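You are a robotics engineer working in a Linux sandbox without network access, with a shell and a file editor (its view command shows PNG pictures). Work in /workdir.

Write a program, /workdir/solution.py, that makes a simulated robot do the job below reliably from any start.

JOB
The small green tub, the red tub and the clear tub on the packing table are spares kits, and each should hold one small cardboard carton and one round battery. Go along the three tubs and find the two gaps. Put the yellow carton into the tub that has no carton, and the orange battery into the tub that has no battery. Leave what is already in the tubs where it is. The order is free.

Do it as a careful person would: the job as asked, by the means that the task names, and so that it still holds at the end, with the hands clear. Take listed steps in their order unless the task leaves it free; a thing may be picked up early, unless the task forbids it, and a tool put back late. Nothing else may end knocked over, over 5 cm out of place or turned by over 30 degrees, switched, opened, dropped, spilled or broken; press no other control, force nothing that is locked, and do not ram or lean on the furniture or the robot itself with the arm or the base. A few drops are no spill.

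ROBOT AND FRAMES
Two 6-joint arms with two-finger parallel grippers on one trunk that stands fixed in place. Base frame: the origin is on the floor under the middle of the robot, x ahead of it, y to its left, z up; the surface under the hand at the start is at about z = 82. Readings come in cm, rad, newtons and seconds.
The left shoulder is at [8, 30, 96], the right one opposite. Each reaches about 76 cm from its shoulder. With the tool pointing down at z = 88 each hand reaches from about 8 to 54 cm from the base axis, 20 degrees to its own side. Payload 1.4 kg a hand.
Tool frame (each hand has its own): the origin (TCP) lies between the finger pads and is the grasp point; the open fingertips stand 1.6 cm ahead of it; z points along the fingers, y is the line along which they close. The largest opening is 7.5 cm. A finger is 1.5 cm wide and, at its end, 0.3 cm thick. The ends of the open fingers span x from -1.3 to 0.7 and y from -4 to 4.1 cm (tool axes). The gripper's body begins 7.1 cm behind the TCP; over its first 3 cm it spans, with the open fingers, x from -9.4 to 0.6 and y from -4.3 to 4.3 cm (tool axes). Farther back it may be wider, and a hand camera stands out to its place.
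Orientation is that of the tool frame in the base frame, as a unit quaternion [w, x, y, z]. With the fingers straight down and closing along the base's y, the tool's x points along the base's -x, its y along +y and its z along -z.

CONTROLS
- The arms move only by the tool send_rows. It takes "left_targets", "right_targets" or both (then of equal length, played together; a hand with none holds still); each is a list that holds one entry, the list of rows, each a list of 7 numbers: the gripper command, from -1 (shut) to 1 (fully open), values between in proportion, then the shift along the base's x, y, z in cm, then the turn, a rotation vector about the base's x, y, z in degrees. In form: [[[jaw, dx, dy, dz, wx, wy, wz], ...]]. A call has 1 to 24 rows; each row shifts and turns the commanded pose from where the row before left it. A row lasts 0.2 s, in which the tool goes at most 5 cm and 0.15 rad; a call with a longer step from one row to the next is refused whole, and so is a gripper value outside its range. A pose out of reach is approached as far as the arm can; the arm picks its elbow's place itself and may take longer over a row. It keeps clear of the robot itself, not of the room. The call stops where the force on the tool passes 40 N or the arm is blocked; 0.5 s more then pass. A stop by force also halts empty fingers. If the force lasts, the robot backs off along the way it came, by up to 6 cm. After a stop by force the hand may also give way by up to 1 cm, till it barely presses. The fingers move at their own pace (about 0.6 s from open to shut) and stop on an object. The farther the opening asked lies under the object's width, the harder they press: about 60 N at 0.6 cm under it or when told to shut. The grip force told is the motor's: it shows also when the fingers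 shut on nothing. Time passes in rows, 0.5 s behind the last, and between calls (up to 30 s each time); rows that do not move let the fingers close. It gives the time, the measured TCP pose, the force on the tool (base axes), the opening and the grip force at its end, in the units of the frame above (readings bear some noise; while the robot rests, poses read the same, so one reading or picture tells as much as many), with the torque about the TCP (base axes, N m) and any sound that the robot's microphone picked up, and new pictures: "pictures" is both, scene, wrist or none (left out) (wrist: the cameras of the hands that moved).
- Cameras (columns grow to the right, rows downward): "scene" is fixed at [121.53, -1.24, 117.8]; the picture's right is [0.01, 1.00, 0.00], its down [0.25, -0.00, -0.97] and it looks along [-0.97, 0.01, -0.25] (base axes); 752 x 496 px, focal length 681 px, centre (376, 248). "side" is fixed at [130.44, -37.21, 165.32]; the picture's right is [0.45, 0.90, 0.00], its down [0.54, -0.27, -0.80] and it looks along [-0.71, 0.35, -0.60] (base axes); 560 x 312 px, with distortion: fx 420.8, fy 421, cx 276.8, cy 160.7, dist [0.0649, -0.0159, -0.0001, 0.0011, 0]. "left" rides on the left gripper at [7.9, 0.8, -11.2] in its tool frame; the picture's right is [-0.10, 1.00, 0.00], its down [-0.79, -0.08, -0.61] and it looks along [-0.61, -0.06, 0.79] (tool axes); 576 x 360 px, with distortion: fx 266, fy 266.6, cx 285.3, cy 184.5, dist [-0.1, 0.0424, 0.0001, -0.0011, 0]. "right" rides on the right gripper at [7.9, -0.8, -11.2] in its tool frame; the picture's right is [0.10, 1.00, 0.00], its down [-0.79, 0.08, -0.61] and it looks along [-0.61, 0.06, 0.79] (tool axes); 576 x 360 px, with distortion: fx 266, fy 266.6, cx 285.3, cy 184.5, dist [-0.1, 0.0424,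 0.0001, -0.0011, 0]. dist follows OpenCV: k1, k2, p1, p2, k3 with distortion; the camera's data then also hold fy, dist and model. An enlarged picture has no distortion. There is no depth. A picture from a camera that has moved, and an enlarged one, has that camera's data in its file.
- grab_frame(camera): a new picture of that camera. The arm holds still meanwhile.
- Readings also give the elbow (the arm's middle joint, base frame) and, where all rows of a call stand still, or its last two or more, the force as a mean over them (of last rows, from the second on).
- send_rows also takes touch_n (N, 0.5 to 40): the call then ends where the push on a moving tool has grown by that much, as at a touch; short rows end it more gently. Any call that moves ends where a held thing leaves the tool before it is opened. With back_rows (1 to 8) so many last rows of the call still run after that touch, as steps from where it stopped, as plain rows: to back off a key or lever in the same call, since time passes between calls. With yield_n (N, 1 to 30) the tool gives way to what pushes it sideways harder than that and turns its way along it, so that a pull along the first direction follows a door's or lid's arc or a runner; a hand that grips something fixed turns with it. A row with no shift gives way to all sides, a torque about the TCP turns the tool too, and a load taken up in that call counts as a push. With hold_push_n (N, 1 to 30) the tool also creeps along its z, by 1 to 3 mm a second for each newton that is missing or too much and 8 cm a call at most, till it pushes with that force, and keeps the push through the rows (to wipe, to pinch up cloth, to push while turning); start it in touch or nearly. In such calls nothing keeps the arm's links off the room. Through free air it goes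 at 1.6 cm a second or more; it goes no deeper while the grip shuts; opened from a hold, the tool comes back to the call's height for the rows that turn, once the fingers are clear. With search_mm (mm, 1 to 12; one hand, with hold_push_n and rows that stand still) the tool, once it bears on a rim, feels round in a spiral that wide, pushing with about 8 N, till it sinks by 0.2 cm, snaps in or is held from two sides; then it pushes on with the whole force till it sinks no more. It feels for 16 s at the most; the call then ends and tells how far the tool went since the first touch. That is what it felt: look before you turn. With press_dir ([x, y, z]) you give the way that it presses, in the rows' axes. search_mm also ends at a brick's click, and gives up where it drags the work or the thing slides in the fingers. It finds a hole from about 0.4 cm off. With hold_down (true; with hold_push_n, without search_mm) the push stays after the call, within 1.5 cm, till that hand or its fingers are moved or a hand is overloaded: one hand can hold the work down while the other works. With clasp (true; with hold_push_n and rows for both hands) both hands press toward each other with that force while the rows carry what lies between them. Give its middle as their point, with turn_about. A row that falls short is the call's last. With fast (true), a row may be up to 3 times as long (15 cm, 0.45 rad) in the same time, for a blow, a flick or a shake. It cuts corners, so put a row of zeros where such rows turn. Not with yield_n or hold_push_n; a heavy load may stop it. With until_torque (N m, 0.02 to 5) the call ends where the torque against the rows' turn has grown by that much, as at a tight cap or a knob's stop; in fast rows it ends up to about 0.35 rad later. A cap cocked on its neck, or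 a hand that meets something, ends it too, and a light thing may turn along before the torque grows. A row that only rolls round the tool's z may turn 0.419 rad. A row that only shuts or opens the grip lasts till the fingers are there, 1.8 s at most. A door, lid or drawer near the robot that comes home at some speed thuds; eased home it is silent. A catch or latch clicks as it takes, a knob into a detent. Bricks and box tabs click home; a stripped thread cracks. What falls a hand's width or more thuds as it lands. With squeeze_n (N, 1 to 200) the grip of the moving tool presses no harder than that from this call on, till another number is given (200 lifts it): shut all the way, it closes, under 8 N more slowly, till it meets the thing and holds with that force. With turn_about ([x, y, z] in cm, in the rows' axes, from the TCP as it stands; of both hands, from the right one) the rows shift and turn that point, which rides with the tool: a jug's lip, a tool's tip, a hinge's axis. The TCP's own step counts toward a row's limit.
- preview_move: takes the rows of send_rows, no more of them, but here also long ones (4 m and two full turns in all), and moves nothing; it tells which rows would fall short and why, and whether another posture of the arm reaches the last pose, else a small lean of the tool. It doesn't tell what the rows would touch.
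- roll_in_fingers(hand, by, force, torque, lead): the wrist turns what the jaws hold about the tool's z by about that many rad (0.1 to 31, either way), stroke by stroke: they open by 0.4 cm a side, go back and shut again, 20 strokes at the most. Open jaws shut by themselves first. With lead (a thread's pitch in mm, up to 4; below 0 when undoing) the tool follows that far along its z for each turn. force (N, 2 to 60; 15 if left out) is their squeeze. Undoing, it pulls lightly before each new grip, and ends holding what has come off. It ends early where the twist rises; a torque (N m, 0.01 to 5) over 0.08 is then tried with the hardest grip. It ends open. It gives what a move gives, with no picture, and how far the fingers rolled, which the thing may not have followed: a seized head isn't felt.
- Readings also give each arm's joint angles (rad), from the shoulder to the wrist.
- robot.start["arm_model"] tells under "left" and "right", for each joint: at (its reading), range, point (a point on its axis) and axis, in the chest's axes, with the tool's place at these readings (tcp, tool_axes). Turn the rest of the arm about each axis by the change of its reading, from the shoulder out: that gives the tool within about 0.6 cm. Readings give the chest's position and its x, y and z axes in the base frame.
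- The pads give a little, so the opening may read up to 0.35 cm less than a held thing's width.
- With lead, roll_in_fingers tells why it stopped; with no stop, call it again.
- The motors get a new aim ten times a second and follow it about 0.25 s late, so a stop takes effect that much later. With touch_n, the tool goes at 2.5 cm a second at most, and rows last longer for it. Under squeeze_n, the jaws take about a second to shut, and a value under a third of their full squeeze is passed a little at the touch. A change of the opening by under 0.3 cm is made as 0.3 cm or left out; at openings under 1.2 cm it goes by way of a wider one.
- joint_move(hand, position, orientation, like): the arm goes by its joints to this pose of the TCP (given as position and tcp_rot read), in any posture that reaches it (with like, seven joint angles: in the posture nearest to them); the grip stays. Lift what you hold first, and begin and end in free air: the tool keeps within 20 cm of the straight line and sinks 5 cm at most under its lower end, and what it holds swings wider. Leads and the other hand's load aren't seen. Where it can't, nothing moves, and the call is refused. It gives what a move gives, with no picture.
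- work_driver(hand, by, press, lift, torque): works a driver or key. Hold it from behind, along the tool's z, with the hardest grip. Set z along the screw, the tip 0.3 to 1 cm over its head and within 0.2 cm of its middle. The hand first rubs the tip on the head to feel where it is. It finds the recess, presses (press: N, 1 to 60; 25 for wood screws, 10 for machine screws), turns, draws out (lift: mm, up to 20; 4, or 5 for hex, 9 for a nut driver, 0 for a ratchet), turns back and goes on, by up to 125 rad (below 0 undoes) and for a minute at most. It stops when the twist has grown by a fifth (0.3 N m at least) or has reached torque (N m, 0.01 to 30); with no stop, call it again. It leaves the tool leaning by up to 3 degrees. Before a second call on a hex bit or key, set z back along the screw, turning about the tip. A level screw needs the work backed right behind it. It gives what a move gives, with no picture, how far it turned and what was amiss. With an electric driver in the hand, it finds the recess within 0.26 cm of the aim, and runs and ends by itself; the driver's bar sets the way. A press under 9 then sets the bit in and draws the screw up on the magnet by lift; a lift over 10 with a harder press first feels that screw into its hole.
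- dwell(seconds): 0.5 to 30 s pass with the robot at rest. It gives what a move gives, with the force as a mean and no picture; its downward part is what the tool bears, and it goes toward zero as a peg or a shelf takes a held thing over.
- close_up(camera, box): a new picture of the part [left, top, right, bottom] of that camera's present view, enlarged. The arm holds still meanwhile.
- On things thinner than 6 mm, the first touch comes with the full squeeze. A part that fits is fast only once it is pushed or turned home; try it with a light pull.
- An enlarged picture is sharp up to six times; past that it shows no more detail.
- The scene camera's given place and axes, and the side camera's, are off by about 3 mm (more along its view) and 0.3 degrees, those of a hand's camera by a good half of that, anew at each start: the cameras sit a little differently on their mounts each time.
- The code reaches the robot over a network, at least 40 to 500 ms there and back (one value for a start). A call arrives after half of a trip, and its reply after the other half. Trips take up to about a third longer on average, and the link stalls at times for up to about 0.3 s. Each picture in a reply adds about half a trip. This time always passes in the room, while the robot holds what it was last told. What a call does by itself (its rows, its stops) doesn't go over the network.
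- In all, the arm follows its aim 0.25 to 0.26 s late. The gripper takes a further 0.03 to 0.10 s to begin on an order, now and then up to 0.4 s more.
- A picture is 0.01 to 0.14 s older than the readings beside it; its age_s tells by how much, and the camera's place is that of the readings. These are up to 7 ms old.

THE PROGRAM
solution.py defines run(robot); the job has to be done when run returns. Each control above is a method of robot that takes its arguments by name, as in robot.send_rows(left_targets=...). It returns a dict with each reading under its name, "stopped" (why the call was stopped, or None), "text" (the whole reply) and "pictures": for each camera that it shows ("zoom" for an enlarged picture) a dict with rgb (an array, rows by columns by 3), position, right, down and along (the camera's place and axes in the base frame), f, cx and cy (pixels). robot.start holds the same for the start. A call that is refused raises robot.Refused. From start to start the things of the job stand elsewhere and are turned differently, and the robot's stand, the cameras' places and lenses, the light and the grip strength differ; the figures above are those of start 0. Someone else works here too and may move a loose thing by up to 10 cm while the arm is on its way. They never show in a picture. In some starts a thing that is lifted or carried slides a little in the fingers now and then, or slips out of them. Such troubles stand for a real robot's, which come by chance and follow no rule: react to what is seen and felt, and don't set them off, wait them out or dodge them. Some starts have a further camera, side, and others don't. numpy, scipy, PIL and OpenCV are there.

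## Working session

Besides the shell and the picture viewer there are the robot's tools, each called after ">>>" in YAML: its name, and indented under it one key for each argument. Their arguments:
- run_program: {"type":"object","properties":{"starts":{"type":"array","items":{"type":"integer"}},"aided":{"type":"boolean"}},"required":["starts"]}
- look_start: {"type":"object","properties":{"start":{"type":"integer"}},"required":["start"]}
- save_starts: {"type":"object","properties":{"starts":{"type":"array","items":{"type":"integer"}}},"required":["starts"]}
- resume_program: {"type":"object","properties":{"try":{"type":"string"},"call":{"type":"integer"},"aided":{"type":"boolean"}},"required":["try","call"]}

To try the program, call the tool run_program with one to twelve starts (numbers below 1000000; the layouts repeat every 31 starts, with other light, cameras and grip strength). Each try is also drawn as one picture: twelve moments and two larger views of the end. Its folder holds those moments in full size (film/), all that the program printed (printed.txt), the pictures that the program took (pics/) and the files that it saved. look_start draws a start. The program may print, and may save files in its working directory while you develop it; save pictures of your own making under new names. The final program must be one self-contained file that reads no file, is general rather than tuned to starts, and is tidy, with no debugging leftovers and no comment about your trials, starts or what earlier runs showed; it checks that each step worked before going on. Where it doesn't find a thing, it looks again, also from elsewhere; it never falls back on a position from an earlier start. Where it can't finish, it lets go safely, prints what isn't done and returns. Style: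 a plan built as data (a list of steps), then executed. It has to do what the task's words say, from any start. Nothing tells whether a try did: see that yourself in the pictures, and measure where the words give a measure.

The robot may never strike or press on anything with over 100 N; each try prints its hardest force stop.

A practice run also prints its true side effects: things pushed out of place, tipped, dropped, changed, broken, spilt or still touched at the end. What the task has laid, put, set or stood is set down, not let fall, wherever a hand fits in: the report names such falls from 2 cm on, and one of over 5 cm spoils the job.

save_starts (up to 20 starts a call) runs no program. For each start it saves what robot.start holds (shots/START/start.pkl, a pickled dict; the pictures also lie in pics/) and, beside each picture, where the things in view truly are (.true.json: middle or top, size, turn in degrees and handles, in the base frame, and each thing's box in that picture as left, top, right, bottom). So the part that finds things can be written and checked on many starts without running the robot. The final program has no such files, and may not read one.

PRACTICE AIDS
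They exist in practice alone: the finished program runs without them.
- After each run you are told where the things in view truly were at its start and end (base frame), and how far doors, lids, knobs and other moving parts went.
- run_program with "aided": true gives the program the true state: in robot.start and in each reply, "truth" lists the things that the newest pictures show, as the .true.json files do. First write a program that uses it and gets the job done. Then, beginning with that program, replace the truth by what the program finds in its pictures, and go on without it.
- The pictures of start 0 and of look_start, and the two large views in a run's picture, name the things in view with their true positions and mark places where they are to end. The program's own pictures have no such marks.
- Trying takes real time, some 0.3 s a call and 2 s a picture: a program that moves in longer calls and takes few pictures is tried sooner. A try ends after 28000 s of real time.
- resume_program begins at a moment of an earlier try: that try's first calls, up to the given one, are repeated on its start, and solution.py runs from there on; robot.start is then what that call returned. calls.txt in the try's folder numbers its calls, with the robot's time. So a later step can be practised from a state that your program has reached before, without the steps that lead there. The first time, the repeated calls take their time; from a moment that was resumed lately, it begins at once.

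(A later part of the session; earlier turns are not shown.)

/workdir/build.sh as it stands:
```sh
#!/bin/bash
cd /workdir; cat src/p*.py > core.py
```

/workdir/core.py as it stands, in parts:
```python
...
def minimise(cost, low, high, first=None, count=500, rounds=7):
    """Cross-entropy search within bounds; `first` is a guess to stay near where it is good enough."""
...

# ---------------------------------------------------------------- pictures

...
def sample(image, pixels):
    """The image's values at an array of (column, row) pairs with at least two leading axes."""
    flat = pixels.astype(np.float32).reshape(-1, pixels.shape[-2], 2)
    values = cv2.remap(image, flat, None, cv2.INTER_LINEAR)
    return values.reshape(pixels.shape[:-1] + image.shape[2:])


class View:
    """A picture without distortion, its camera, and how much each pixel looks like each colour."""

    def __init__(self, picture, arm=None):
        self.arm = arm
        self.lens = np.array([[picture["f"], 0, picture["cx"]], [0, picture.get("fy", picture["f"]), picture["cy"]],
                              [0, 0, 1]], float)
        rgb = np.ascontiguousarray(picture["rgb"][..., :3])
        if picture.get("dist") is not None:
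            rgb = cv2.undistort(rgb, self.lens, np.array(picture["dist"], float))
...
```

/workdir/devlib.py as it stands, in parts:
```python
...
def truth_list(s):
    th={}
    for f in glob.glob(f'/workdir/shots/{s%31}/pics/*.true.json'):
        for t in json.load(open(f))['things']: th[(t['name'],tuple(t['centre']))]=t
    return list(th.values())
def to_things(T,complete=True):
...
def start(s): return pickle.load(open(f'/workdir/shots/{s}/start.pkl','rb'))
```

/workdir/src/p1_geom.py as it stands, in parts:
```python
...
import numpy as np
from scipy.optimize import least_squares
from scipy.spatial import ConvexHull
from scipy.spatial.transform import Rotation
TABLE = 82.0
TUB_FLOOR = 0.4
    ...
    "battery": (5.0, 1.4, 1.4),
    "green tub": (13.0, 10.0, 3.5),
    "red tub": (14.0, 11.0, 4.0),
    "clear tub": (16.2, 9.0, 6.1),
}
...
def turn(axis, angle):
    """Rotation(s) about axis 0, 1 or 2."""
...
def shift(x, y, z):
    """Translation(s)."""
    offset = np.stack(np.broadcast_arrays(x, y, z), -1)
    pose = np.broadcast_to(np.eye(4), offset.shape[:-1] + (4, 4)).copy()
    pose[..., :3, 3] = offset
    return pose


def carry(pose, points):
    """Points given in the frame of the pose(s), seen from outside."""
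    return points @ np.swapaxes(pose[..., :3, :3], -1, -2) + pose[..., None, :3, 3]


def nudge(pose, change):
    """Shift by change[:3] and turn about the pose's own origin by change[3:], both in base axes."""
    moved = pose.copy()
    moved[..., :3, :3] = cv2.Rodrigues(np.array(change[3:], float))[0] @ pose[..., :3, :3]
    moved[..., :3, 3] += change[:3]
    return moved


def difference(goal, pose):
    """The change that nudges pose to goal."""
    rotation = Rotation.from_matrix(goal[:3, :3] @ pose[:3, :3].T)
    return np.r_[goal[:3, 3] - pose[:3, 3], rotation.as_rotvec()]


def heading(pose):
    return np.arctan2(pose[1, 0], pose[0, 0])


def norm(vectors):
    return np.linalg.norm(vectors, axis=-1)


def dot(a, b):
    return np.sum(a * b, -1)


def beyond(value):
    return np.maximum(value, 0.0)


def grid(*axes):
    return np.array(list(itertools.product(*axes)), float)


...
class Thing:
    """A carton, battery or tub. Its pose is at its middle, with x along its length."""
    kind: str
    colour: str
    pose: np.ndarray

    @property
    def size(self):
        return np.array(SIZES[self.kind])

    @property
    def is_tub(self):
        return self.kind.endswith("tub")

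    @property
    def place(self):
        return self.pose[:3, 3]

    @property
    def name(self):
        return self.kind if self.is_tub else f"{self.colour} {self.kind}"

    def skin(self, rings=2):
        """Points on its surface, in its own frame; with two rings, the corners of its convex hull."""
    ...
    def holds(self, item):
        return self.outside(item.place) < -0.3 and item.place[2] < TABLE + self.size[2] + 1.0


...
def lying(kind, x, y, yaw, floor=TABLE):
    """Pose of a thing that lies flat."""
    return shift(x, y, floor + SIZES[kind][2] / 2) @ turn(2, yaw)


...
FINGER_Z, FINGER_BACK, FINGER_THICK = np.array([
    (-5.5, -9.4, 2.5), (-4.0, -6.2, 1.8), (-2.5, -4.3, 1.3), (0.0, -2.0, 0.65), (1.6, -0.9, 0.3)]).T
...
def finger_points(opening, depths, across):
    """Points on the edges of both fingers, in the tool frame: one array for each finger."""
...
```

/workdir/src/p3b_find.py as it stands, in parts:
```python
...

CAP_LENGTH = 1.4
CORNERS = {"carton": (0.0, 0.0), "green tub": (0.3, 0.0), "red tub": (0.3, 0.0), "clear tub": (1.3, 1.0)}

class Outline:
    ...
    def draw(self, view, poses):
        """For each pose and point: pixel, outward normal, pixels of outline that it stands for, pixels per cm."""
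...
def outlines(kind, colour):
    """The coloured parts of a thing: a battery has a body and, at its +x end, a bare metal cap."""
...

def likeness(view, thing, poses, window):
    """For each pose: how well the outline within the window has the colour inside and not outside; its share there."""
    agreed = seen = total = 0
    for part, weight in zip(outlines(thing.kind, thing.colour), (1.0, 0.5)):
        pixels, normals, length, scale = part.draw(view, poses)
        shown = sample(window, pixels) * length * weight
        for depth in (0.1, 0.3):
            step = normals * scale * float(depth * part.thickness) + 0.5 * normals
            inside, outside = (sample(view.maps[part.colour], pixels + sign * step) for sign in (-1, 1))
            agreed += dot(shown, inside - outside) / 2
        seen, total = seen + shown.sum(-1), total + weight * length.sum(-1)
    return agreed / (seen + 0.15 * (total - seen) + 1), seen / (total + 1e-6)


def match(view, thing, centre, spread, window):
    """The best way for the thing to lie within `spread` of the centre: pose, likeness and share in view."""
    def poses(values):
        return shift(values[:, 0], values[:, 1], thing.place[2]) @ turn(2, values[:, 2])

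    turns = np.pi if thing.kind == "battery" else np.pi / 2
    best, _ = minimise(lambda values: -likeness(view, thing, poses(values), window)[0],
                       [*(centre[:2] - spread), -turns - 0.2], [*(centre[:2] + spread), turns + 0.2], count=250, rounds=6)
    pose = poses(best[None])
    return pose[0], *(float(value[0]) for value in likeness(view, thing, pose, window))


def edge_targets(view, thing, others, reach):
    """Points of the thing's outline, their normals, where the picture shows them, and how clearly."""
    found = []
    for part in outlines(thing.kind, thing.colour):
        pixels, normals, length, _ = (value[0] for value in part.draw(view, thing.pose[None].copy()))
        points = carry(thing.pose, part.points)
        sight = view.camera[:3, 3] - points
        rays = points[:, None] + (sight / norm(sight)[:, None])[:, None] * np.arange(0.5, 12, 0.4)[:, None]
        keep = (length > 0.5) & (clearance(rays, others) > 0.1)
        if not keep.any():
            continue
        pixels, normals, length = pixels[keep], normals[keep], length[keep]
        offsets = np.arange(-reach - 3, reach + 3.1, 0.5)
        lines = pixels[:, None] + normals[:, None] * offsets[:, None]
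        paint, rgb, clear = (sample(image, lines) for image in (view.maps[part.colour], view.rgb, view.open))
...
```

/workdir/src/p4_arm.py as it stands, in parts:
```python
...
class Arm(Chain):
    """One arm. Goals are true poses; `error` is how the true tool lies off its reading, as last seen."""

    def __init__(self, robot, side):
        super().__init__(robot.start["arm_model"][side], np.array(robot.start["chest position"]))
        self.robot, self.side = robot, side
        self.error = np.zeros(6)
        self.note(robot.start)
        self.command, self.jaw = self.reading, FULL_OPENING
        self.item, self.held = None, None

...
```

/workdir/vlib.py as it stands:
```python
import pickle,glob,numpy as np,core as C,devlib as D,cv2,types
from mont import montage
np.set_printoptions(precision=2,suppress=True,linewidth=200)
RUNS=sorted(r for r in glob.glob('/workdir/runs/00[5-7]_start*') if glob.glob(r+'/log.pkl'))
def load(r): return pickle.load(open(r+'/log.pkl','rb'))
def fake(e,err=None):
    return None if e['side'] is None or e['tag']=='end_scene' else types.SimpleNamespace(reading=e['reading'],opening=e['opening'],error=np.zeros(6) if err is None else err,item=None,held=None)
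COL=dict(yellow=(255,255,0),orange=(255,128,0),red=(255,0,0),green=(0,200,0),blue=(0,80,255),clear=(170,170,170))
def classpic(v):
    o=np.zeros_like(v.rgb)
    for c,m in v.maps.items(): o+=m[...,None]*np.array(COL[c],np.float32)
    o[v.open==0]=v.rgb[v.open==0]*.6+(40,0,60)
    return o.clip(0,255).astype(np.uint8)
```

```bash
cd /workdir; cp t4.py t4_old.py; python - <<'E'
s=open('src/p1_geom.py').read()
s=s.replace("from scipy.optimize import least_squares\n","from scipy.linalg import block_diag\nfrom scipy.optimize import least_squares\n")
s=s.replace('''    @property
    def name(self):''','''    @property
    def state(self):
        return np.r_[self.place[:2], heading(self.pose)]

    @state.setter
    def state(self, values):
        self.pose = shift(*values[:2], self.place[2]) @ turn(2, values[2])

    @property
    def name(self):''')
open('src/p1_geom.py','w').write(s)
E
cat > src/p3a_view.py <<'E'
# ---------------------------------------------------------------- pictures

WOOD = np.array([0.33, -0.35])
WORK_AREA = grid(np.linspace(42, 70, 30), np.linspace(-20, 32, 50), (TABLE,))
# Range of hue in degrees and least saturation, both in the plane of log(red / green) and log(blue / green).
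PAINTS = {"yellow": (-100, -61, 0.75), "orange": (-64, -33, 0.85), "red": (-27, 25, 0.65),
          "green": (-200, -105, 0.22), "blue": (40, 158, 0.25)}


def ramp(value, width):
    return np.clip(0.5 + value / width, 0, 1)


def sample(image, pixels):
    """The image's values at an array of (column, row) pairs with at least two leading axes."""
    flat = pixels.astype(np.float32).reshape(-1, pixels.shape[-2], 2)
    values = cv2.remap(image, flat, None, cv2.INTER_LINEAR)
    return values.reshape(pixels.shape[:-1] + image.shape[2:])


@dataclass(eq=False)
class Stand:
    """What holds a fixed camera; `state` is how it truly lies off its reading."""
    reading: np.ndarray
    state: np.ndarray


class View:
    """A picture without distortion, its camera, and how much each pixel looks like each colour."""

    def __init__(self, picture, arm=None):
        self.lens = np.array([[picture["f"], 0, picture["cx"]],
                              [0, picture.get("fy", picture["f"]), picture["cy"]], [0, 0, 1]], float)
        rgb = np.ascontiguousarray(picture["rgb"][..., :3])
        if picture.get("dist") is not None:
            rgb = cv2.undistort(rgb, self.lens, np.array(picture["dist"], float))
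        self.rgb = rgb.astype(np.float32)
        camera = np.eye(4)
        camera[:3] = np.transpose([picture[key] for key in ("right", "down", "along", "position")])
        self.holder = arm or Stand(camera, np.zeros(6))
        self.mount = np.linalg.inv(self.holder.reading) @ camera
        self.open = np.zeros(rgb.shape[:2], np.float32)
        self.open[2:-2, 2:-2] = 1
        if arm:
            fingers = finger_points(arm.opening, FINGER_Z, 2)
            for part in (*fingers, grid((-9.5, 0.8), (-4.4, 4.4), (-5.5, -9.0))):
                self.open *= 1 - self.stencil(carry(arm.tool, part), 3)
        self.maps = self.classify()

    @property
    def camera(self):
        return nudge(self.holder.reading, self.holder.state) @ self.mount

    def project(self, points):
        rays = carry(np.linalg.inv(self.camera), points) @ self.lens.T
        return rays[..., :2] / np.maximum(rays[..., 2:], 0.5)

    def cast(self, pixels, height):
        """Where the pixels' rays reach the height, or two metres off if they do not."""
        camera = self.camera
        rays = np.c_[pixels, np.ones(len(pixels))] @ np.linalg.inv(self.lens).T @ camera[:3, :3].T
        return camera[:3, 3] + rays * np.minimum((camera[2, 3] - height) / np.maximum(-rays[:, 2:], 1e-3), 200)

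    def stencil(self, points, grow=0):
        """A mask of the convex hull of the points, widened by some pixels."""
        mask = np.zeros(self.open.shape, np.uint8)
        if carry(np.linalg.inv(self.camera), points)[:, 2].min() > 0.5:
            hull = cv2.convexHull(np.clip(self.project(points), -5000, 5000).round().astype(np.int32))
            cv2.fillConvexPoly(mask, hull, 1)
            cv2.polylines(mask, [hull], True, 1, max(1, 2 * grow))
        return mask

    def window(self, thing, others):
        """Where the thing could show: not behind the hand, nor behind a wall or carton that stands above it."""
        window, level = self.open.copy(), thing.place[2]
        for other in others:
            if other.name != thing.name and other.kind not in ("clear tub", "battery"):
                corners = carry(other.pose, other.skin()).reshape(4, 2, 3)
                corners[..., 2] = np.maximum(corners[..., 2], level)
                parts = ([0, 1], [1, 3], [3, 2], [2, 0]) if other.is_tub else ([0, 1, 2, 3],)
                for part in parts * bool(corners[..., 2].max() > level + 1.6):
                    window *= 1 - self.stencil(corners[part].reshape(-1, 3), 2)
        return window

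    def classify(self):
        logs = np.log(cv2.GaussianBlur(self.rgb, (0, 0), 0.7) + 6)
        chroma = logs[..., [0, 2]] - logs[..., 1:2]
        pixels = self.project(WORK_AREA)[None]
        seen = sample(chroma, pixels)[sample(self.open, pixels) > 0.9]
        wood = seen[norm(seen - WOOD) < 0.25]
        if len(wood) > 20:
            chroma += (WOOD - np.median(wood, 0)).astype(np.float32)
        saturation = np.hypot(chroma[..., 0], chroma[..., 1])
        hue = np.degrees(np.arctan2(chroma[..., 1], chroma[..., 0]))
        lit = ramp(self.rgb.max(-1) - 22, 12)
        maps = {"clear": ramp(chroma[..., 1] - chroma[..., 0] + WOOD[0] - WOOD[1] - 0.15, 0.25)}
        for colour, (low, high, least) in PAINTS.items():
            off = np.abs((hue - (low + high) / 2 + 180) % 360 - 180)
            maps[colour] = ramp((high - low) / 2 - off, 6) * ramp(saturation - least, 0.25) * lit
        return {colour: values.astype(np.float32) for colour, values in maps.items()}

    def patches(self, thing, window):
        """Places on the table where a patch of the thing's colour has about its size."""
        mask = (self.maps[thing.colour] * window > 0.5).astype(np.uint8)
        mask = cv2.morphologyEx(mask, cv2.MORPH_CLOSE, np.ones((5, 5), np.uint8))
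        _, _, boxes, centres = cv2.connectedComponentsWithStats(mask)
        places, areas = self.cast(centres[1:], thing.place[2]), boxes[1:, cv2.CC_STAT_AREA]
        depths = carry(np.linalg.inv(self.camera), places)[:, 2]
        misfit = np.abs(np.log(areas * (depths / self.lens[0, 0]) ** 2 / (0.6 * thing.size[0] * thing.size[1])))
        fit = (misfit < 1.6) & (areas > 20) & (np.abs(places[:, 0] - 58) < 28) & (np.abs(places[:, 1]) < 50)
        return places[fit][np.argsort(misfit[fit])[:4]]


E
python - <<'E'
s=open('/workdir/src/p3b_find.py').read()
s=s[:s.index("def likeness")]
s=s.replace("CAP_LENGTH = 1.4","CAP_LENGTH = 1.5").replace("(1.3, 1.0)","(1.5, 1.5)").replace('"green tub": (0.3','"green tub": (0.35')
s+='''def likeness(view, thing, poses, window):
    """For each pose: how well the outline within the window has the colour inside and not outside; its share there."""
    agreed = seen = total = 0
    for part, weight in zip(outlines(thing.kind, thing.colour), (1.0, 0.5)):
        pixels, normals, length, scale = part.draw(view, poses)
        shown = sample(window, pixels) * length * weight
        for depth in (0.08, 0.25):
            step = normals * (scale * float(depth * part.thickness) + 0.7)
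            inside, outside = (sample(view.maps[part.colour], pixels + sign * step) for sign in (-1, 1))
            agreed += dot(shown, inside - outside) / 2
        seen, total = seen + shown.sum(-1), total + weight * length.sum(-1)
    return agreed / (seen + 0.1 * (total - seen) + 5), seen / (total + 1e-6)


@dataclass
class Match:
    """A thing laid over a picture, how like the picture it is there, and the share of its outline in view."""
    thing: Thing
    score: float
    share: float


def match(view, thing, window, centre, spread, caution=0.0):
    """The best x, y and yaw within `spread` of the centre; `caution` is the price of going all that way."""
    def poses(values):
        return shift(values[:, 0], values[:, 1], thing.place[2]) @ turn(2, values[:, 2])

    def cost(values):
        return caution * norm((values - centre) / spread) ** 2 - likeness(view, thing, poses(values), window)[0]

    pose = poses(minimise(cost, centre - spread, centre + spread, count=200, rounds=6)[0][None])
    score, share = likeness(view, thing, pose, window)
    return Match(Thing(thing.kind, thing.colour, pose[0]), float(score[0]), float(share[0]))


def search(view, thing, window, places, reach):
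    """Matches in any direction near each of the places, as far as enough of the thing is in view."""
    spread = np.array([reach, reach, 0.2 + np.pi / (1 if thing.kind == "battery" else 2)])
    found = [match(view, thing, window, np.r_[place[:2], 0], spread) for place in places]
    return [one for one in found if one.share > 0.5 and one.score > (0.4 if thing.colour == "clear" else 0.5)]


def edge_targets(view, thing, window, reach):
    """Points of the thing's outline, their normals, where the picture shows them, and how clearly."""
    found = []
    offsets = np.arange(-reach - 3, reach + 3.1, 0.5)
    inner = offsets[6:-6]
    for part in outlines(thing.kind, thing.colour):
        pixels, normals, length, _ = (value[0] for value in part.draw(view, thing.pose[None]))
        lines = pixels[:, None] + normals[:, None] * offsets[:, None]
        paint, rgb, shown = (sample(image, lines) for image in (view.maps[part.colour], view.rgb, window))
        drop = (paint[:, :-12] + paint[:, 2:-10] - paint[:, 10:-2] - paint[:, 12:]) / 2
        drop *= np.minimum(shown[:, :-12], shown[:, 12:]) * (1 - 0.4 * (inner / reach) ** 2)
        contrast = rgb[:, :-12] - rgb[:, 12:]
        slope = beyond(dot(rgb[:, 5:-7] - rgb[:, 7:-5], contrast)) / (norm(contrast) + 5)
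        near = np.exp(-((inner - inner[drop.argmax(1), None]) / 2.5) ** 2)
        share = (slope * near * beyond(drop)) ** 2 + 1e-9
        targets = pixels + normals * (share @ inner / share.sum(1))[:, None]
        trust = 0.3 if part.colour == "clear" else 0.5 if thing.kind == "battery" else 0.8
        weight = trust * np.sqrt(np.minimum(length / 12, 1)) * ramp(drop.max(1) - 0.45, 0.5)
        found.append([column[weight > 0.02] for column in (part.points, normals, targets, weight)])
    return [np.concatenate(column) for column in zip(*found)]


def refine(view, windows, arrange, values, mean, covariance):
    """Fit outlines to the picture's edges under a Gaussian prior; `arrange` poses things and camera by the values."""
    whiten = np.linalg.inv(np.linalg.cholesky(covariance))
    for reach in (8, 5, 3):
        arrange(values)
        edges = {thing: edge_targets(view, thing, window, reach) for thing, window in windows.items()}

        def residuals(trial):
            arrange(trial)
            misses = [weight * reach * np.arcsinh(dot(view.project(carry(thing.pose, points)) - targets, normals)
                                                  * 3 / reach) / 3
                      for thing, (points, normals, targets, weight) in edges.items()]
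            return np.concatenate([*misses, whiten @ (trial - mean)])

        result = least_squares(residuals, values, x_scale=np.sqrt(np.diag(covariance)), max_nfev=6)
        values = result.x
    arrange(values)
    return values, np.linalg.inv(result.jac.T @ result.jac)


'''
open('/workdir/src/p3b_find.py','w').write(s)
E
cat > src/p3c_scene.py <<'E'
# ---------------------------------------------------------------- what is known of the table

TUBS = ("green tub", "red tub", "clear tub")
ITEMS = {"carton": "yellow", "battery": "orange"}
STOCK = (("carton", "blue"), ("battery", "blue"), ("battery", "green"))
ARM_DOUBT = np.repeat([0.45, 0.04], 3)
STAND_DOUBT = np.repeat([0.35, 0.005], 3)
NEW_DOUBT = np.array([5.0, 5.0, 1.0])
CREEP = np.array([0.15, 0.15, 0.02])


class Belief:
    """One Gaussian over the `state` of all its members."""

    def __init__(self):
        self.members, self.covariance = [], np.zeros((0, 0))

    def rows(self, members):
        owners = [member for member in self.members for _ in member.state]
        return np.array([row for member in members for row, owner in enumerate(owners) if owner is member], int)

    def block(self, members):
        return self.covariance[np.ix_(self.rows(members), self.rows(members))]

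    def add(self, member, doubt):
        self.members.append(member)
        self.covariance = block_diag(self.covariance, np.diag(doubt ** 2))

    def drop(self, member):
        others = [other for other in self.members if other is not member]
        self.covariance, self.members = self.block(others), others

    def loosen(self, member, doubt, kept=1.0):
        """Keep only a part of what is known of the member, and add some doubt."""
        rows, scale = self.rows([member]), np.ones(len(self.covariance))
        scale[rows] = kept
        member.state = member.state * kept
        self.covariance *= np.outer(scale, scale)
        self.covariance[rows, rows] += doubt ** 2

    def update(self, members, change, covariance):
        """The members have moved by `change` and have this covariance now; the others follow."""
        before = self.block(members)
        gain = self.covariance[:, self.rows(members)] @ np.linalg.inv(before)
        for other in self.members:
            if other not in members:
                other.state = other.state + gain[self.rows([other])] @ change
        self.covariance = self.covariance + gain @ (covariance - before) @ gain.T
        self.covariance = (self.covariance + self.covariance.T) / 2


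class Scene(Belief):
    """The things on the table and the errors of both arms, kept up to date from pictures."""

    def __init__(self, arms):
        super().__init__()
        self.last_look = {arm: arm.reading for arm in arms}
        self.scores = {}
        for arm in arms:
            self.add(arm, ARM_DOUBT)

    @property
    def things(self):
        return [member for member in self.members if isinstance(member, Thing)]

    def find(self, name):
        return next((thing for thing in self.things if thing.name == name), None)

    def contents(self, tub):
        return [thing for thing in self.things if not thing.is_tub and tub.holds(thing)]

    def absorb(self, view):
        """Take in a picture; returns the things seen in it."""
        holder = view.holder
        if holder in self.last_look:
            change = difference(holder.reading, self.last_look[holder])
            kept = np.exp(-(1 + norm(change[:3]) + 15 * norm(change[3:])) / np.repeat([45, 250], 3))
            self.loosen(holder, ARM_DOUBT * np.sqrt(1 - kept ** 2), kept)
            self.last_look[holder] = holder.reading
        else:
            self.add(holder, STAND_DOUBT)
        for _ in range(3):
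            before = holder.state
            seen = self.fit(view, self.sight(view))
            if norm(holder.state[3:] - before[3:]) < 0.025:
                break
        if holder not in self.last_look:
            self.drop(holder)
        return seen

    def sight(self, view):
        """Each thing that shows in the picture, with a copy of it that lies where it seems to."""
        seen = {}
        wanted = [(tub, tub.split()[0]) for tub in TUBS[:2]] + list(ITEMS.items())
        for kind, colour in wanted:
            held = getattr(view.holder, "item", None)
            if not (held and held.kind == kind):
                self.follow(view, seen, Thing(kind, colour, lying(kind, 0, 0, 0)))
        if self.find("clear tub"):
            self.follow(view, seen, self.find("clear tub"))
        self.take_stock(view, seen)
        return seen

    def occluders(self, seen):
        return [seen.get(thing, thing) for thing in self.things]

    def track(self, view, thing, window):
        """The best match near where the thing is believed to be."""
        sight = thing.place - view.camera[:3, 3]
        own, holder = np.sqrt(np.diag(self.block([thing]))), np.sqrt(np.diag(self.block([view.holder])))
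        reach = np.hypot(norm(own[:2]), holder[3:].max() * dot(sight, sight) / max(-sight[2], 3))
        spread = np.array([*[min(0.8 + 2 * reach, 6.0)] * 2, min(0.15 + 2 * (own[2] + holder[5]), 0.5)])
        return match(view, thing, window, thing.state, spread, 0.06)

    def follow(self, view, seen, model):
        """Find a thing that there is only one of: where it was, or else wherever it has been moved."""
        known = self.find(model.name)
        window = view.window(model, self.occluders(seen))
        near = self.track(view, known, window) if known else Match(model, 0, 0)
        places = [] if model.colour == "clear" or near.score > 0.7 else view.patches(model, window)
        found = search(view, model, window, places, 0.3 * model.size[0])
        best = max(found, key=lambda one: one.score, default=None)
        if best and best.score > near.score + 0.12:
            self.enter(seen, best, known)
        elif known:
            self.confirm(seen, known, near)

    def confirm(self, seen, thing, near):
        if near.score > 0.35 and near.share > 0.2:
            seen[thing] = near.thing
            self.scores[thing] = max(self.scores[thing], near.score * near.share)
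        elif near.score < 0.2 and near.share > 0.7:
            self.drop(thing)

    def enter(self, seen, found, old=None):
        if old:
            self.drop(old)
        self.add(found.thing, NEW_DOUBT)
        seen[found.thing] = Thing(found.thing.kind, found.thing.colour, found.thing.pose)
        self.scores[found.thing] = found.score * found.share

    def take_stock(self, view, seen):
        """Follow the cartons and batteries that the tubs held before, find new ones, and the clear tub round them."""
        for thing in self.things:
            if (thing.kind, thing.colour) in STOCK:
                self.confirm(seen, thing, self.track(view, thing, view.window(thing, self.occluders(seen))))
        found = []
        for kind, colour in STOCK:
            model = Thing(kind, colour, lying(kind, 0, 0, 0, TABLE + TUB_FLOOR))
            window = view.window(model, self.occluders(seen))
            taken = [copy for copy in seen.values() if copy.colour == colour]
            places = [place for place in view.patches(model, window) if all(t.outside(place) > 1 for t in taken)]
            found += search(view, model, window, places, 0.3 * model.size[0])
        for one in sorted(found, key=lambda one: -one.score):
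            if any(not copy.is_tub and copy.outside(one.thing.place) < 0.3 for copy in seen.values()):
                continue
            if not self.find("clear tub") and not any(tub.holds(one.thing) for tub in seen.values() if tub.is_tub):
                model = Thing("clear tub", "clear", lying("clear tub", 0, 0, 0))
                for tub in search(view, model, view.window(model, self.occluders(seen)), [one.thing.place], 4.5):
                    if tub.thing.holds(one.thing):
                        self.enter(seen, tub)
            for tub, copy in list(seen.items()):
                if tub.is_tub and copy.holds(one.thing) and tub.colour != one.thing.colour:
                    old = [thing for thing in self.contents(tub) if thing.name == one.thing.name and thing not in seen]
                    self.enter(seen, one, *old[:1])

    def fit(self, view, seen):
        """Refine the things seen and the camera together."""
        for thing in self.things:
            self.loosen(thing, CREEP)
        if not seen:
            return []
        members = [view.holder, *seen]
        windows = {thing: view.window(thing, self.occluders(seen)) for thing in seen}
        mean = np.concatenate([member.state for member in members])
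        first = np.concatenate([view.holder.state, *(copy.state for copy in seen.values())])
        first[8::3] = mean[8::3] + (first[8::3] - mean[8::3] + np.pi) % (2 * np.pi) - np.pi

        def arrange(values):
            view.holder.state = values[:6].copy()
            for thing, state in zip(seen, values[6:].reshape(-1, 3)):
                thing.state = state

        values, covariance = refine(view, windows, arrange, first, mean, self.block(members))
        self.update(members, values - mean, covariance)
        for thing in self.things:
            if not thing.is_tub:
                inside = any(tub.holds(thing) for tub in self.things if tub.is_tub)
                thing.pose = lying(thing.kind, *thing.state, TABLE + TUB_FLOOR * inside)
        return list(seen)


E
sed -i 's/self\.error/self.state/g; s/`error` is how/`state` is how/' src/p4_arm.py; ./build.sh
cat >> vlib.py <<'E'
def overlay(v,things,col=(255,255,255),im=None):
    if im is None: im=cv2.resize(v.rgb.astype(np.uint8),None,fx=2,fy=2,interpolation=cv2.INTER_CUBIC)
    for t in things:
        for p in C.outlines(t.kind,t.colour):
            px,n,l,_=(x[0] for x in p.draw(v,t.pose[None].copy()))
            for q in px[l>0]:
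                if abs(q).max()<2000: cv2.circle(im,tuple((2*q+.5).round().astype(int)),2,col,-1)
    return im
class FA:
    def __init__(s,reading): s.reading=reading; s.state=np.zeros(6); s.opening=0; s.item=s.held=None
    tool=property(lambda s:C.nudge(s.reading,s.state))
def keyof(t,sc):
    if t.is_tub: return t.colour
    if t.colour in('yellow','orange'): return t.kind
    tub=[u for u in sc.things if u.is_tub and u.holds(t)]
    return (tub[0].colour if tub else '?')+'_'+t.kind
def dev(P,Q,kind):
    per=2*np.pi if kind=='battery' else np.pi
    return np.r_[P[:3,3]-Q[:3,3],np.degrees((C.heading(P)-C.heading(Q)+per/2)%per-per/2)]
def report(sc,W,seen=()):
    s=''
    for t in sc.things:
        k=keyof(t,sc)
        if k not in W: s+=f' FALSE:{k}({t.colour}){t.state}'; continue
        d=dev(t.pose,W[k].pose,t.kind); s+=f" {'*' if t in seen else ''}{k[:3] if '_' not in k else k[0]+'_'+k.split('_')[1][0]}:{C.norm(d[:2]):.1f}/{abs(d[3]):.0f}"
    return s
E
cat > t5.py <<'E'
from vlib import *
import time
for s in range(40):
    st=D.start(s);W=D.to_things(D.truth_list(s)); line=f'{s}'
    for cams in(('side',),('scene',)):
        sc=C.Scene([]); t=time.time()
        for c in cams: seen=sc.absorb(C.View(st['pictures'][c]))
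        line+=' |'+report(sc,W)
    print(line)
E
time python t5.py
```

```text
0 | gre:1.0/2 red:5.0/1 r_c:0.9/7 g_b:1.3/177 | gre:0.9/1 car:1.1/0
1 | gre:0.3/0 red:0.3/0 car:0.6/1 bat:0.4/4 r_c:0.5/1 g_b:1.2/176 cle:0.2/0 c_b:0.3/1 c_c:0.4/0 | gre:1.6/1 red:1.5/1 car:1.8/1 bat:1.8/1 r_c:1.7/6 g_b:1.7/3
2 | gre:1.1/1 red:1.5/2 car:1.4/0 bat:1.1/7 g_b:1.2/178 | gre:2.2/0 red:2.6/0 car:2.8/0 bat:3.4/2
3 | gre:0.7/0 red:4.5/1 car:0.7/2 r_c:0.8/4 cle:0.8/1 c_c:0.9/3 g_b:2.7/178 | gre:0.8/0 car:1.1/0 bat:1.1/1 g_b:2.4/180
4 | gre:0.0/0 red:0.4/0 car:0.2/0 r_c:0.3/0 g_b:0.2/3 cle:0.1/1 c_c:0.6/5 | gre:0.7/0 red:0.8/0 car:1.1/0 bat:1.0/18 r_c:1.2/13
5 | gre:0.4/0 red:0.6/0 car:0.5/0 r_c:0.4/0 g_b:2.0/179 | gre:0.6/1 red:0.4/0 car:0.8/0 r_c:0.4/0 cle:0.2/0 c_c:0.2/0 g_b:0.6/1
6 | gre:0.7/1 red:0.4/0 car:0.8/0 bat:0.7/1 r_c:0.6/1 g_b:1.3/178 cle:0.4/0 c_b:1.0/1 | gre:1.7/1 car:2.2/0 bat:2.0/2 cle:15.9/90 c_b:21.3/80
7 | gre:0.4/1 red:0.8/1 car:0.2/1 bat:0.0/2 r_c:0.3/0 g_b:1.5/179 | gre:0.7/1 red:1.0/1
8 | gre:0.3/0 red:0.5/0 r_c:1.0/8 g_b:0.6/3 | gre:2.4/0 red:2.6/0 car:3.4/0 bat:2.8/9 r_c:2.8/14 g_b:2.6/0
9 | gre:1.3/0 red:1.8/0 car:1.7/1 r_c:2.3/6 cle:1.9/1 c_b:6.1/177 g_b:2.8/176 | gre:1.4/1 red:1.0/1 car:1.9/1 r_c:2.5/1 g_b:1.7/179 cle:79.1/1 c_c:78.0/41
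10 | gre:0.4/1 red:0.4/0 car:0.5/0 bat:0.4/8 g_b:1.2/179 r_c:1.0/0 cle:0.4/1 c_b:6.3/173 | gre:1.5/0 red:1.9/0 car:2.1/1 bat:2.5/2
11 | gre:0.1/0 red:0.4/1 car:0.6/0 r_c:0.5/2 cle:0.2/1 c_c:0.4/1 g_b:1.6/177 c_b:0.5/1 | gre:1.7/0 red:1.8/1 car:1.9/0 g_b:4.4/180
12 | gre:1.1/1 red:4.5/0 car:1.4/0 r_c:1.1/0 g_b:1.4/2 | gre:2.2/1 red:4.6/90 car:2.5/0 bat:2.6/4 g_b:2.1/1
13 | gre:0.6/1 red:3.4/89 r_c:0.8/5 g_b:1.6/178 cle:0.7/1 c_b:3.1/3 | gre:1.3/1 red:1.2/0 car:1.7/0 r_c:1.9/1 g_b:0.6/177 cle:7.8/7 FALSE:?_battery(blue)[71.47 28.66  1.56]
14 | gre:0.2/1 red:0.6/0 car:0.3/1 r_c:0.2/0 | gre:0.4/1 red:0.4/0 car:0.6/0 r_c:1.8/6 cle:10.2/74 c_c:11.2/89
15 | gre:0.9/0 red:1.2/1 car:1.1/1 bat:1.1/2 r_c:1.2/1 g_b:0.8/4 | gre:0.7/1 red:0.4/0 car:0.8/0 bat:0.4/10 r_c:0.5/0
16 | gre:0.9/0 red:0.8/1 car:1.0/1 bat:1.0/2 cle:0.6/0 c_c:1.0/0 r_c:1.0/1 c_b:0.7/1 g_b:0.7/6 | gre:0.9/0 red:6.0/1 car:1.3/0 r_c:0.7/0
17 | gre:0.5/1 red:0.5/0 car:0.6/1 bat:0.5/3 r_c:0.4/0 g_b:0.7/2 | gre:1.7/1 red:2.2/1 car:2.2/1 r_c:4.6/9 g_b:4.8/177
18 | gre:0.0/0 red:0.3/0 car:0.1/0 r_c:0.5/4 g_b:1.5/180 cle:0.6/2 c_c:0.6/8 | gre:1.8/0 red:1.4/1 car:1.8/0 bat:1.6/3 r_c:1.5/0 cle:1.2/0 c_c:1.2/0 g_b:2.9/179
19 | gre:0.9/1 red:1.2/0 car:1.2/1 r_c:1.9/6 g_b:0.8/178 cle:1.7/0 c_b:7.0/178 | gre:0.7/0 red:0.4/0 car:1.1/1 bat:0.6/0 r_c:0.5/0 cle:0.5/0 c_c:0.4/0 g_b:0.7/1
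20 | gre:0.3/0 red:2.9/0 car:0.4/0 r_c:0.2/0 g_b:1.8/175 cle:17.6/2 FALSE:?_battery(blue)[74.5  32.27 -0.2 ] | gre:1.5/0 red:1.9/0 car:2.1/1 r_c:2.1/0 g_b:1.4/179
21 | gre:0.8/0 red:3.3/1 r_c:1.0/4 g_b:0.7/180 cle:0.8/1 c_c:1.2/4 c_b:1.0/3 | gre:1.7/1 red:1.8/0 car:2.0/1
22 | gre:1.6/1 red:4.1/90 car:1.6/1 r_c:4.3/3 cle:30.9/7 c_c:27.7/0 | gre:1.4/0 red:1.8/0 car:1.4/1 cle:4.9/3 c_b:9.8/178
23 | gre:1.0/1 red:1.2/1 car:1.1/0 bat:0.8/4 r_c:1.8/4 g_b:1.2/178 | gre:0.8/1 red:2.6/90 car:1.2/2 cle:0.5/1 c_c:0.6/0
24 | gre:1.0/0 red:1.2/1 bat:1.0/7 r_c:1.3/1 g_b:1.2/3 | gre:1.7/0 car:2.2/0
25 | gre:0.5/1 red:0.5/0 car:0.7/1 bat:0.3/0 r_c:0.5/1 | gre:1.2/0 red:1.2/0 car:1.7/1 r_c:1.3/1 g_b:0.3/179
26 | gre:1.4/1 red:1.2/1 car:1.4/1 bat:1.1/1 r_c:1.3/0 cle:1.0/0 c_b:1.3/179 c_b:5.5/176 | gre:1.5/0 red:1.6/0 car:1.8/0 r_c:1.8/9 g_b:1.7/0
27 | gre:1.2/1 red:0.9/2 car:1.1/1 r_c:0.9/0 g_b:1.1/0 | gre:1.5/0 red:1.5/0 car:1.5/0 bat:1.5/13 g_b:1.5/179
28 | gre:0.7/0 red:0.8/0 car:1.0/3 bat:0.8/1 r_c:1.4/2 g_b:0.9/177 | gre:0.8/0 red:0.5/1 car:0.7/0 r_c:3.2/4
29 | gre:0.9/0 red:5.5/1 car:1.3/1 r_c:1.1/2 g_b:0.9/1 cle:20.9/0 c_b:25.4/179 | gre:1.8/0 car:2.0/0
30 | gre:0.7/0 red:0.7/1 car:0.5/0 cle:0.3/0 c_c:0.4/0 r_c:0.4/0 g_b:1.4/179 c_b:0.3/0 | gre:1.1/1 car:1.2/1
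31 | gre:0.7/0 red:0.4/0 car:0.7/0 bat:0.5/6 r_c:0.6/0 g_b:0.9/2 | gre:1.6/0 red:2.0/0 car:1.8/0 cle:23.2/45 c_c:21.9/80
32 | gre:1.1/0 red:4.1/0 car:1.2/0 bat:1.3/2 cle:1.1/1 c_c:1.3/1 g_b:1.5/180 | gre:1.5/0 red:1.5/0 car:1.6/0 bat:1.9/3 g_b:1.6/2
33 | gre:0.1/1 red:0.6/0 car:0.4/1 r_c:0.8/7 g_b:0.6/6 | gre:0.9/1 car:1.4/1 bat:1.1/15
34 | gre:0.7/0 red:3.8/0 car:0.8/1 cle:0.3/0 c_c:0.3/1 g_b:2.4/179 r_c:0.6/0 | gre:1.7/0 car:1.8/0 bat:1.8/3
35 | gre:0.3/1 red:0.4/0 car:0.5/2 r_c:0.6/1 g_b:0.4/1 cle:0.4/2 c_c:1.2/6 | gre:1.0/0 red:0.8/0 car:1.2/1 r_c:2.3/0 cle:1.0/0 c_c:4.8/1
36 | gre:0.7/0 red:0.4/0 car:1.0/1 r_c:0.6/1 g_b:0.8/1 cle:0.4/0 c_b:1.0/0 c_b:4.6/178 | gre:1.1/1 red:1.6/0 car:1.4/0
37 | gre:0.4/0 red:0.3/0 car:0.4/0 bat:0.2/0 r_c:0.3/0 g_b:0.3/3 | gre:0.3/0 car:0.7/1 cle:0.8/0 c_c:0.8/0
38 | gre:0.9/0 red:1.4/1 r_c:1.8/8 g_b:2.7/178 cle:1.5/0 c_b:1.5/1 c_c:1.9/7 | gre:0.9/0 red:0.7/1 car:1.4/0 r_c:0.8/0 cle:0.8/0 c_c:0.8/1 g_b:2.4/179
39 | gre:0.7/0 red:0.9/1 car:0.7/0 r_c:1.4/7 g_b:0.8/1 | gre:0.7/0 bat:0.9/13 g_b:1.0/169
real	0m50.305s
user	0m51.143s
sys	0m1.053s
```

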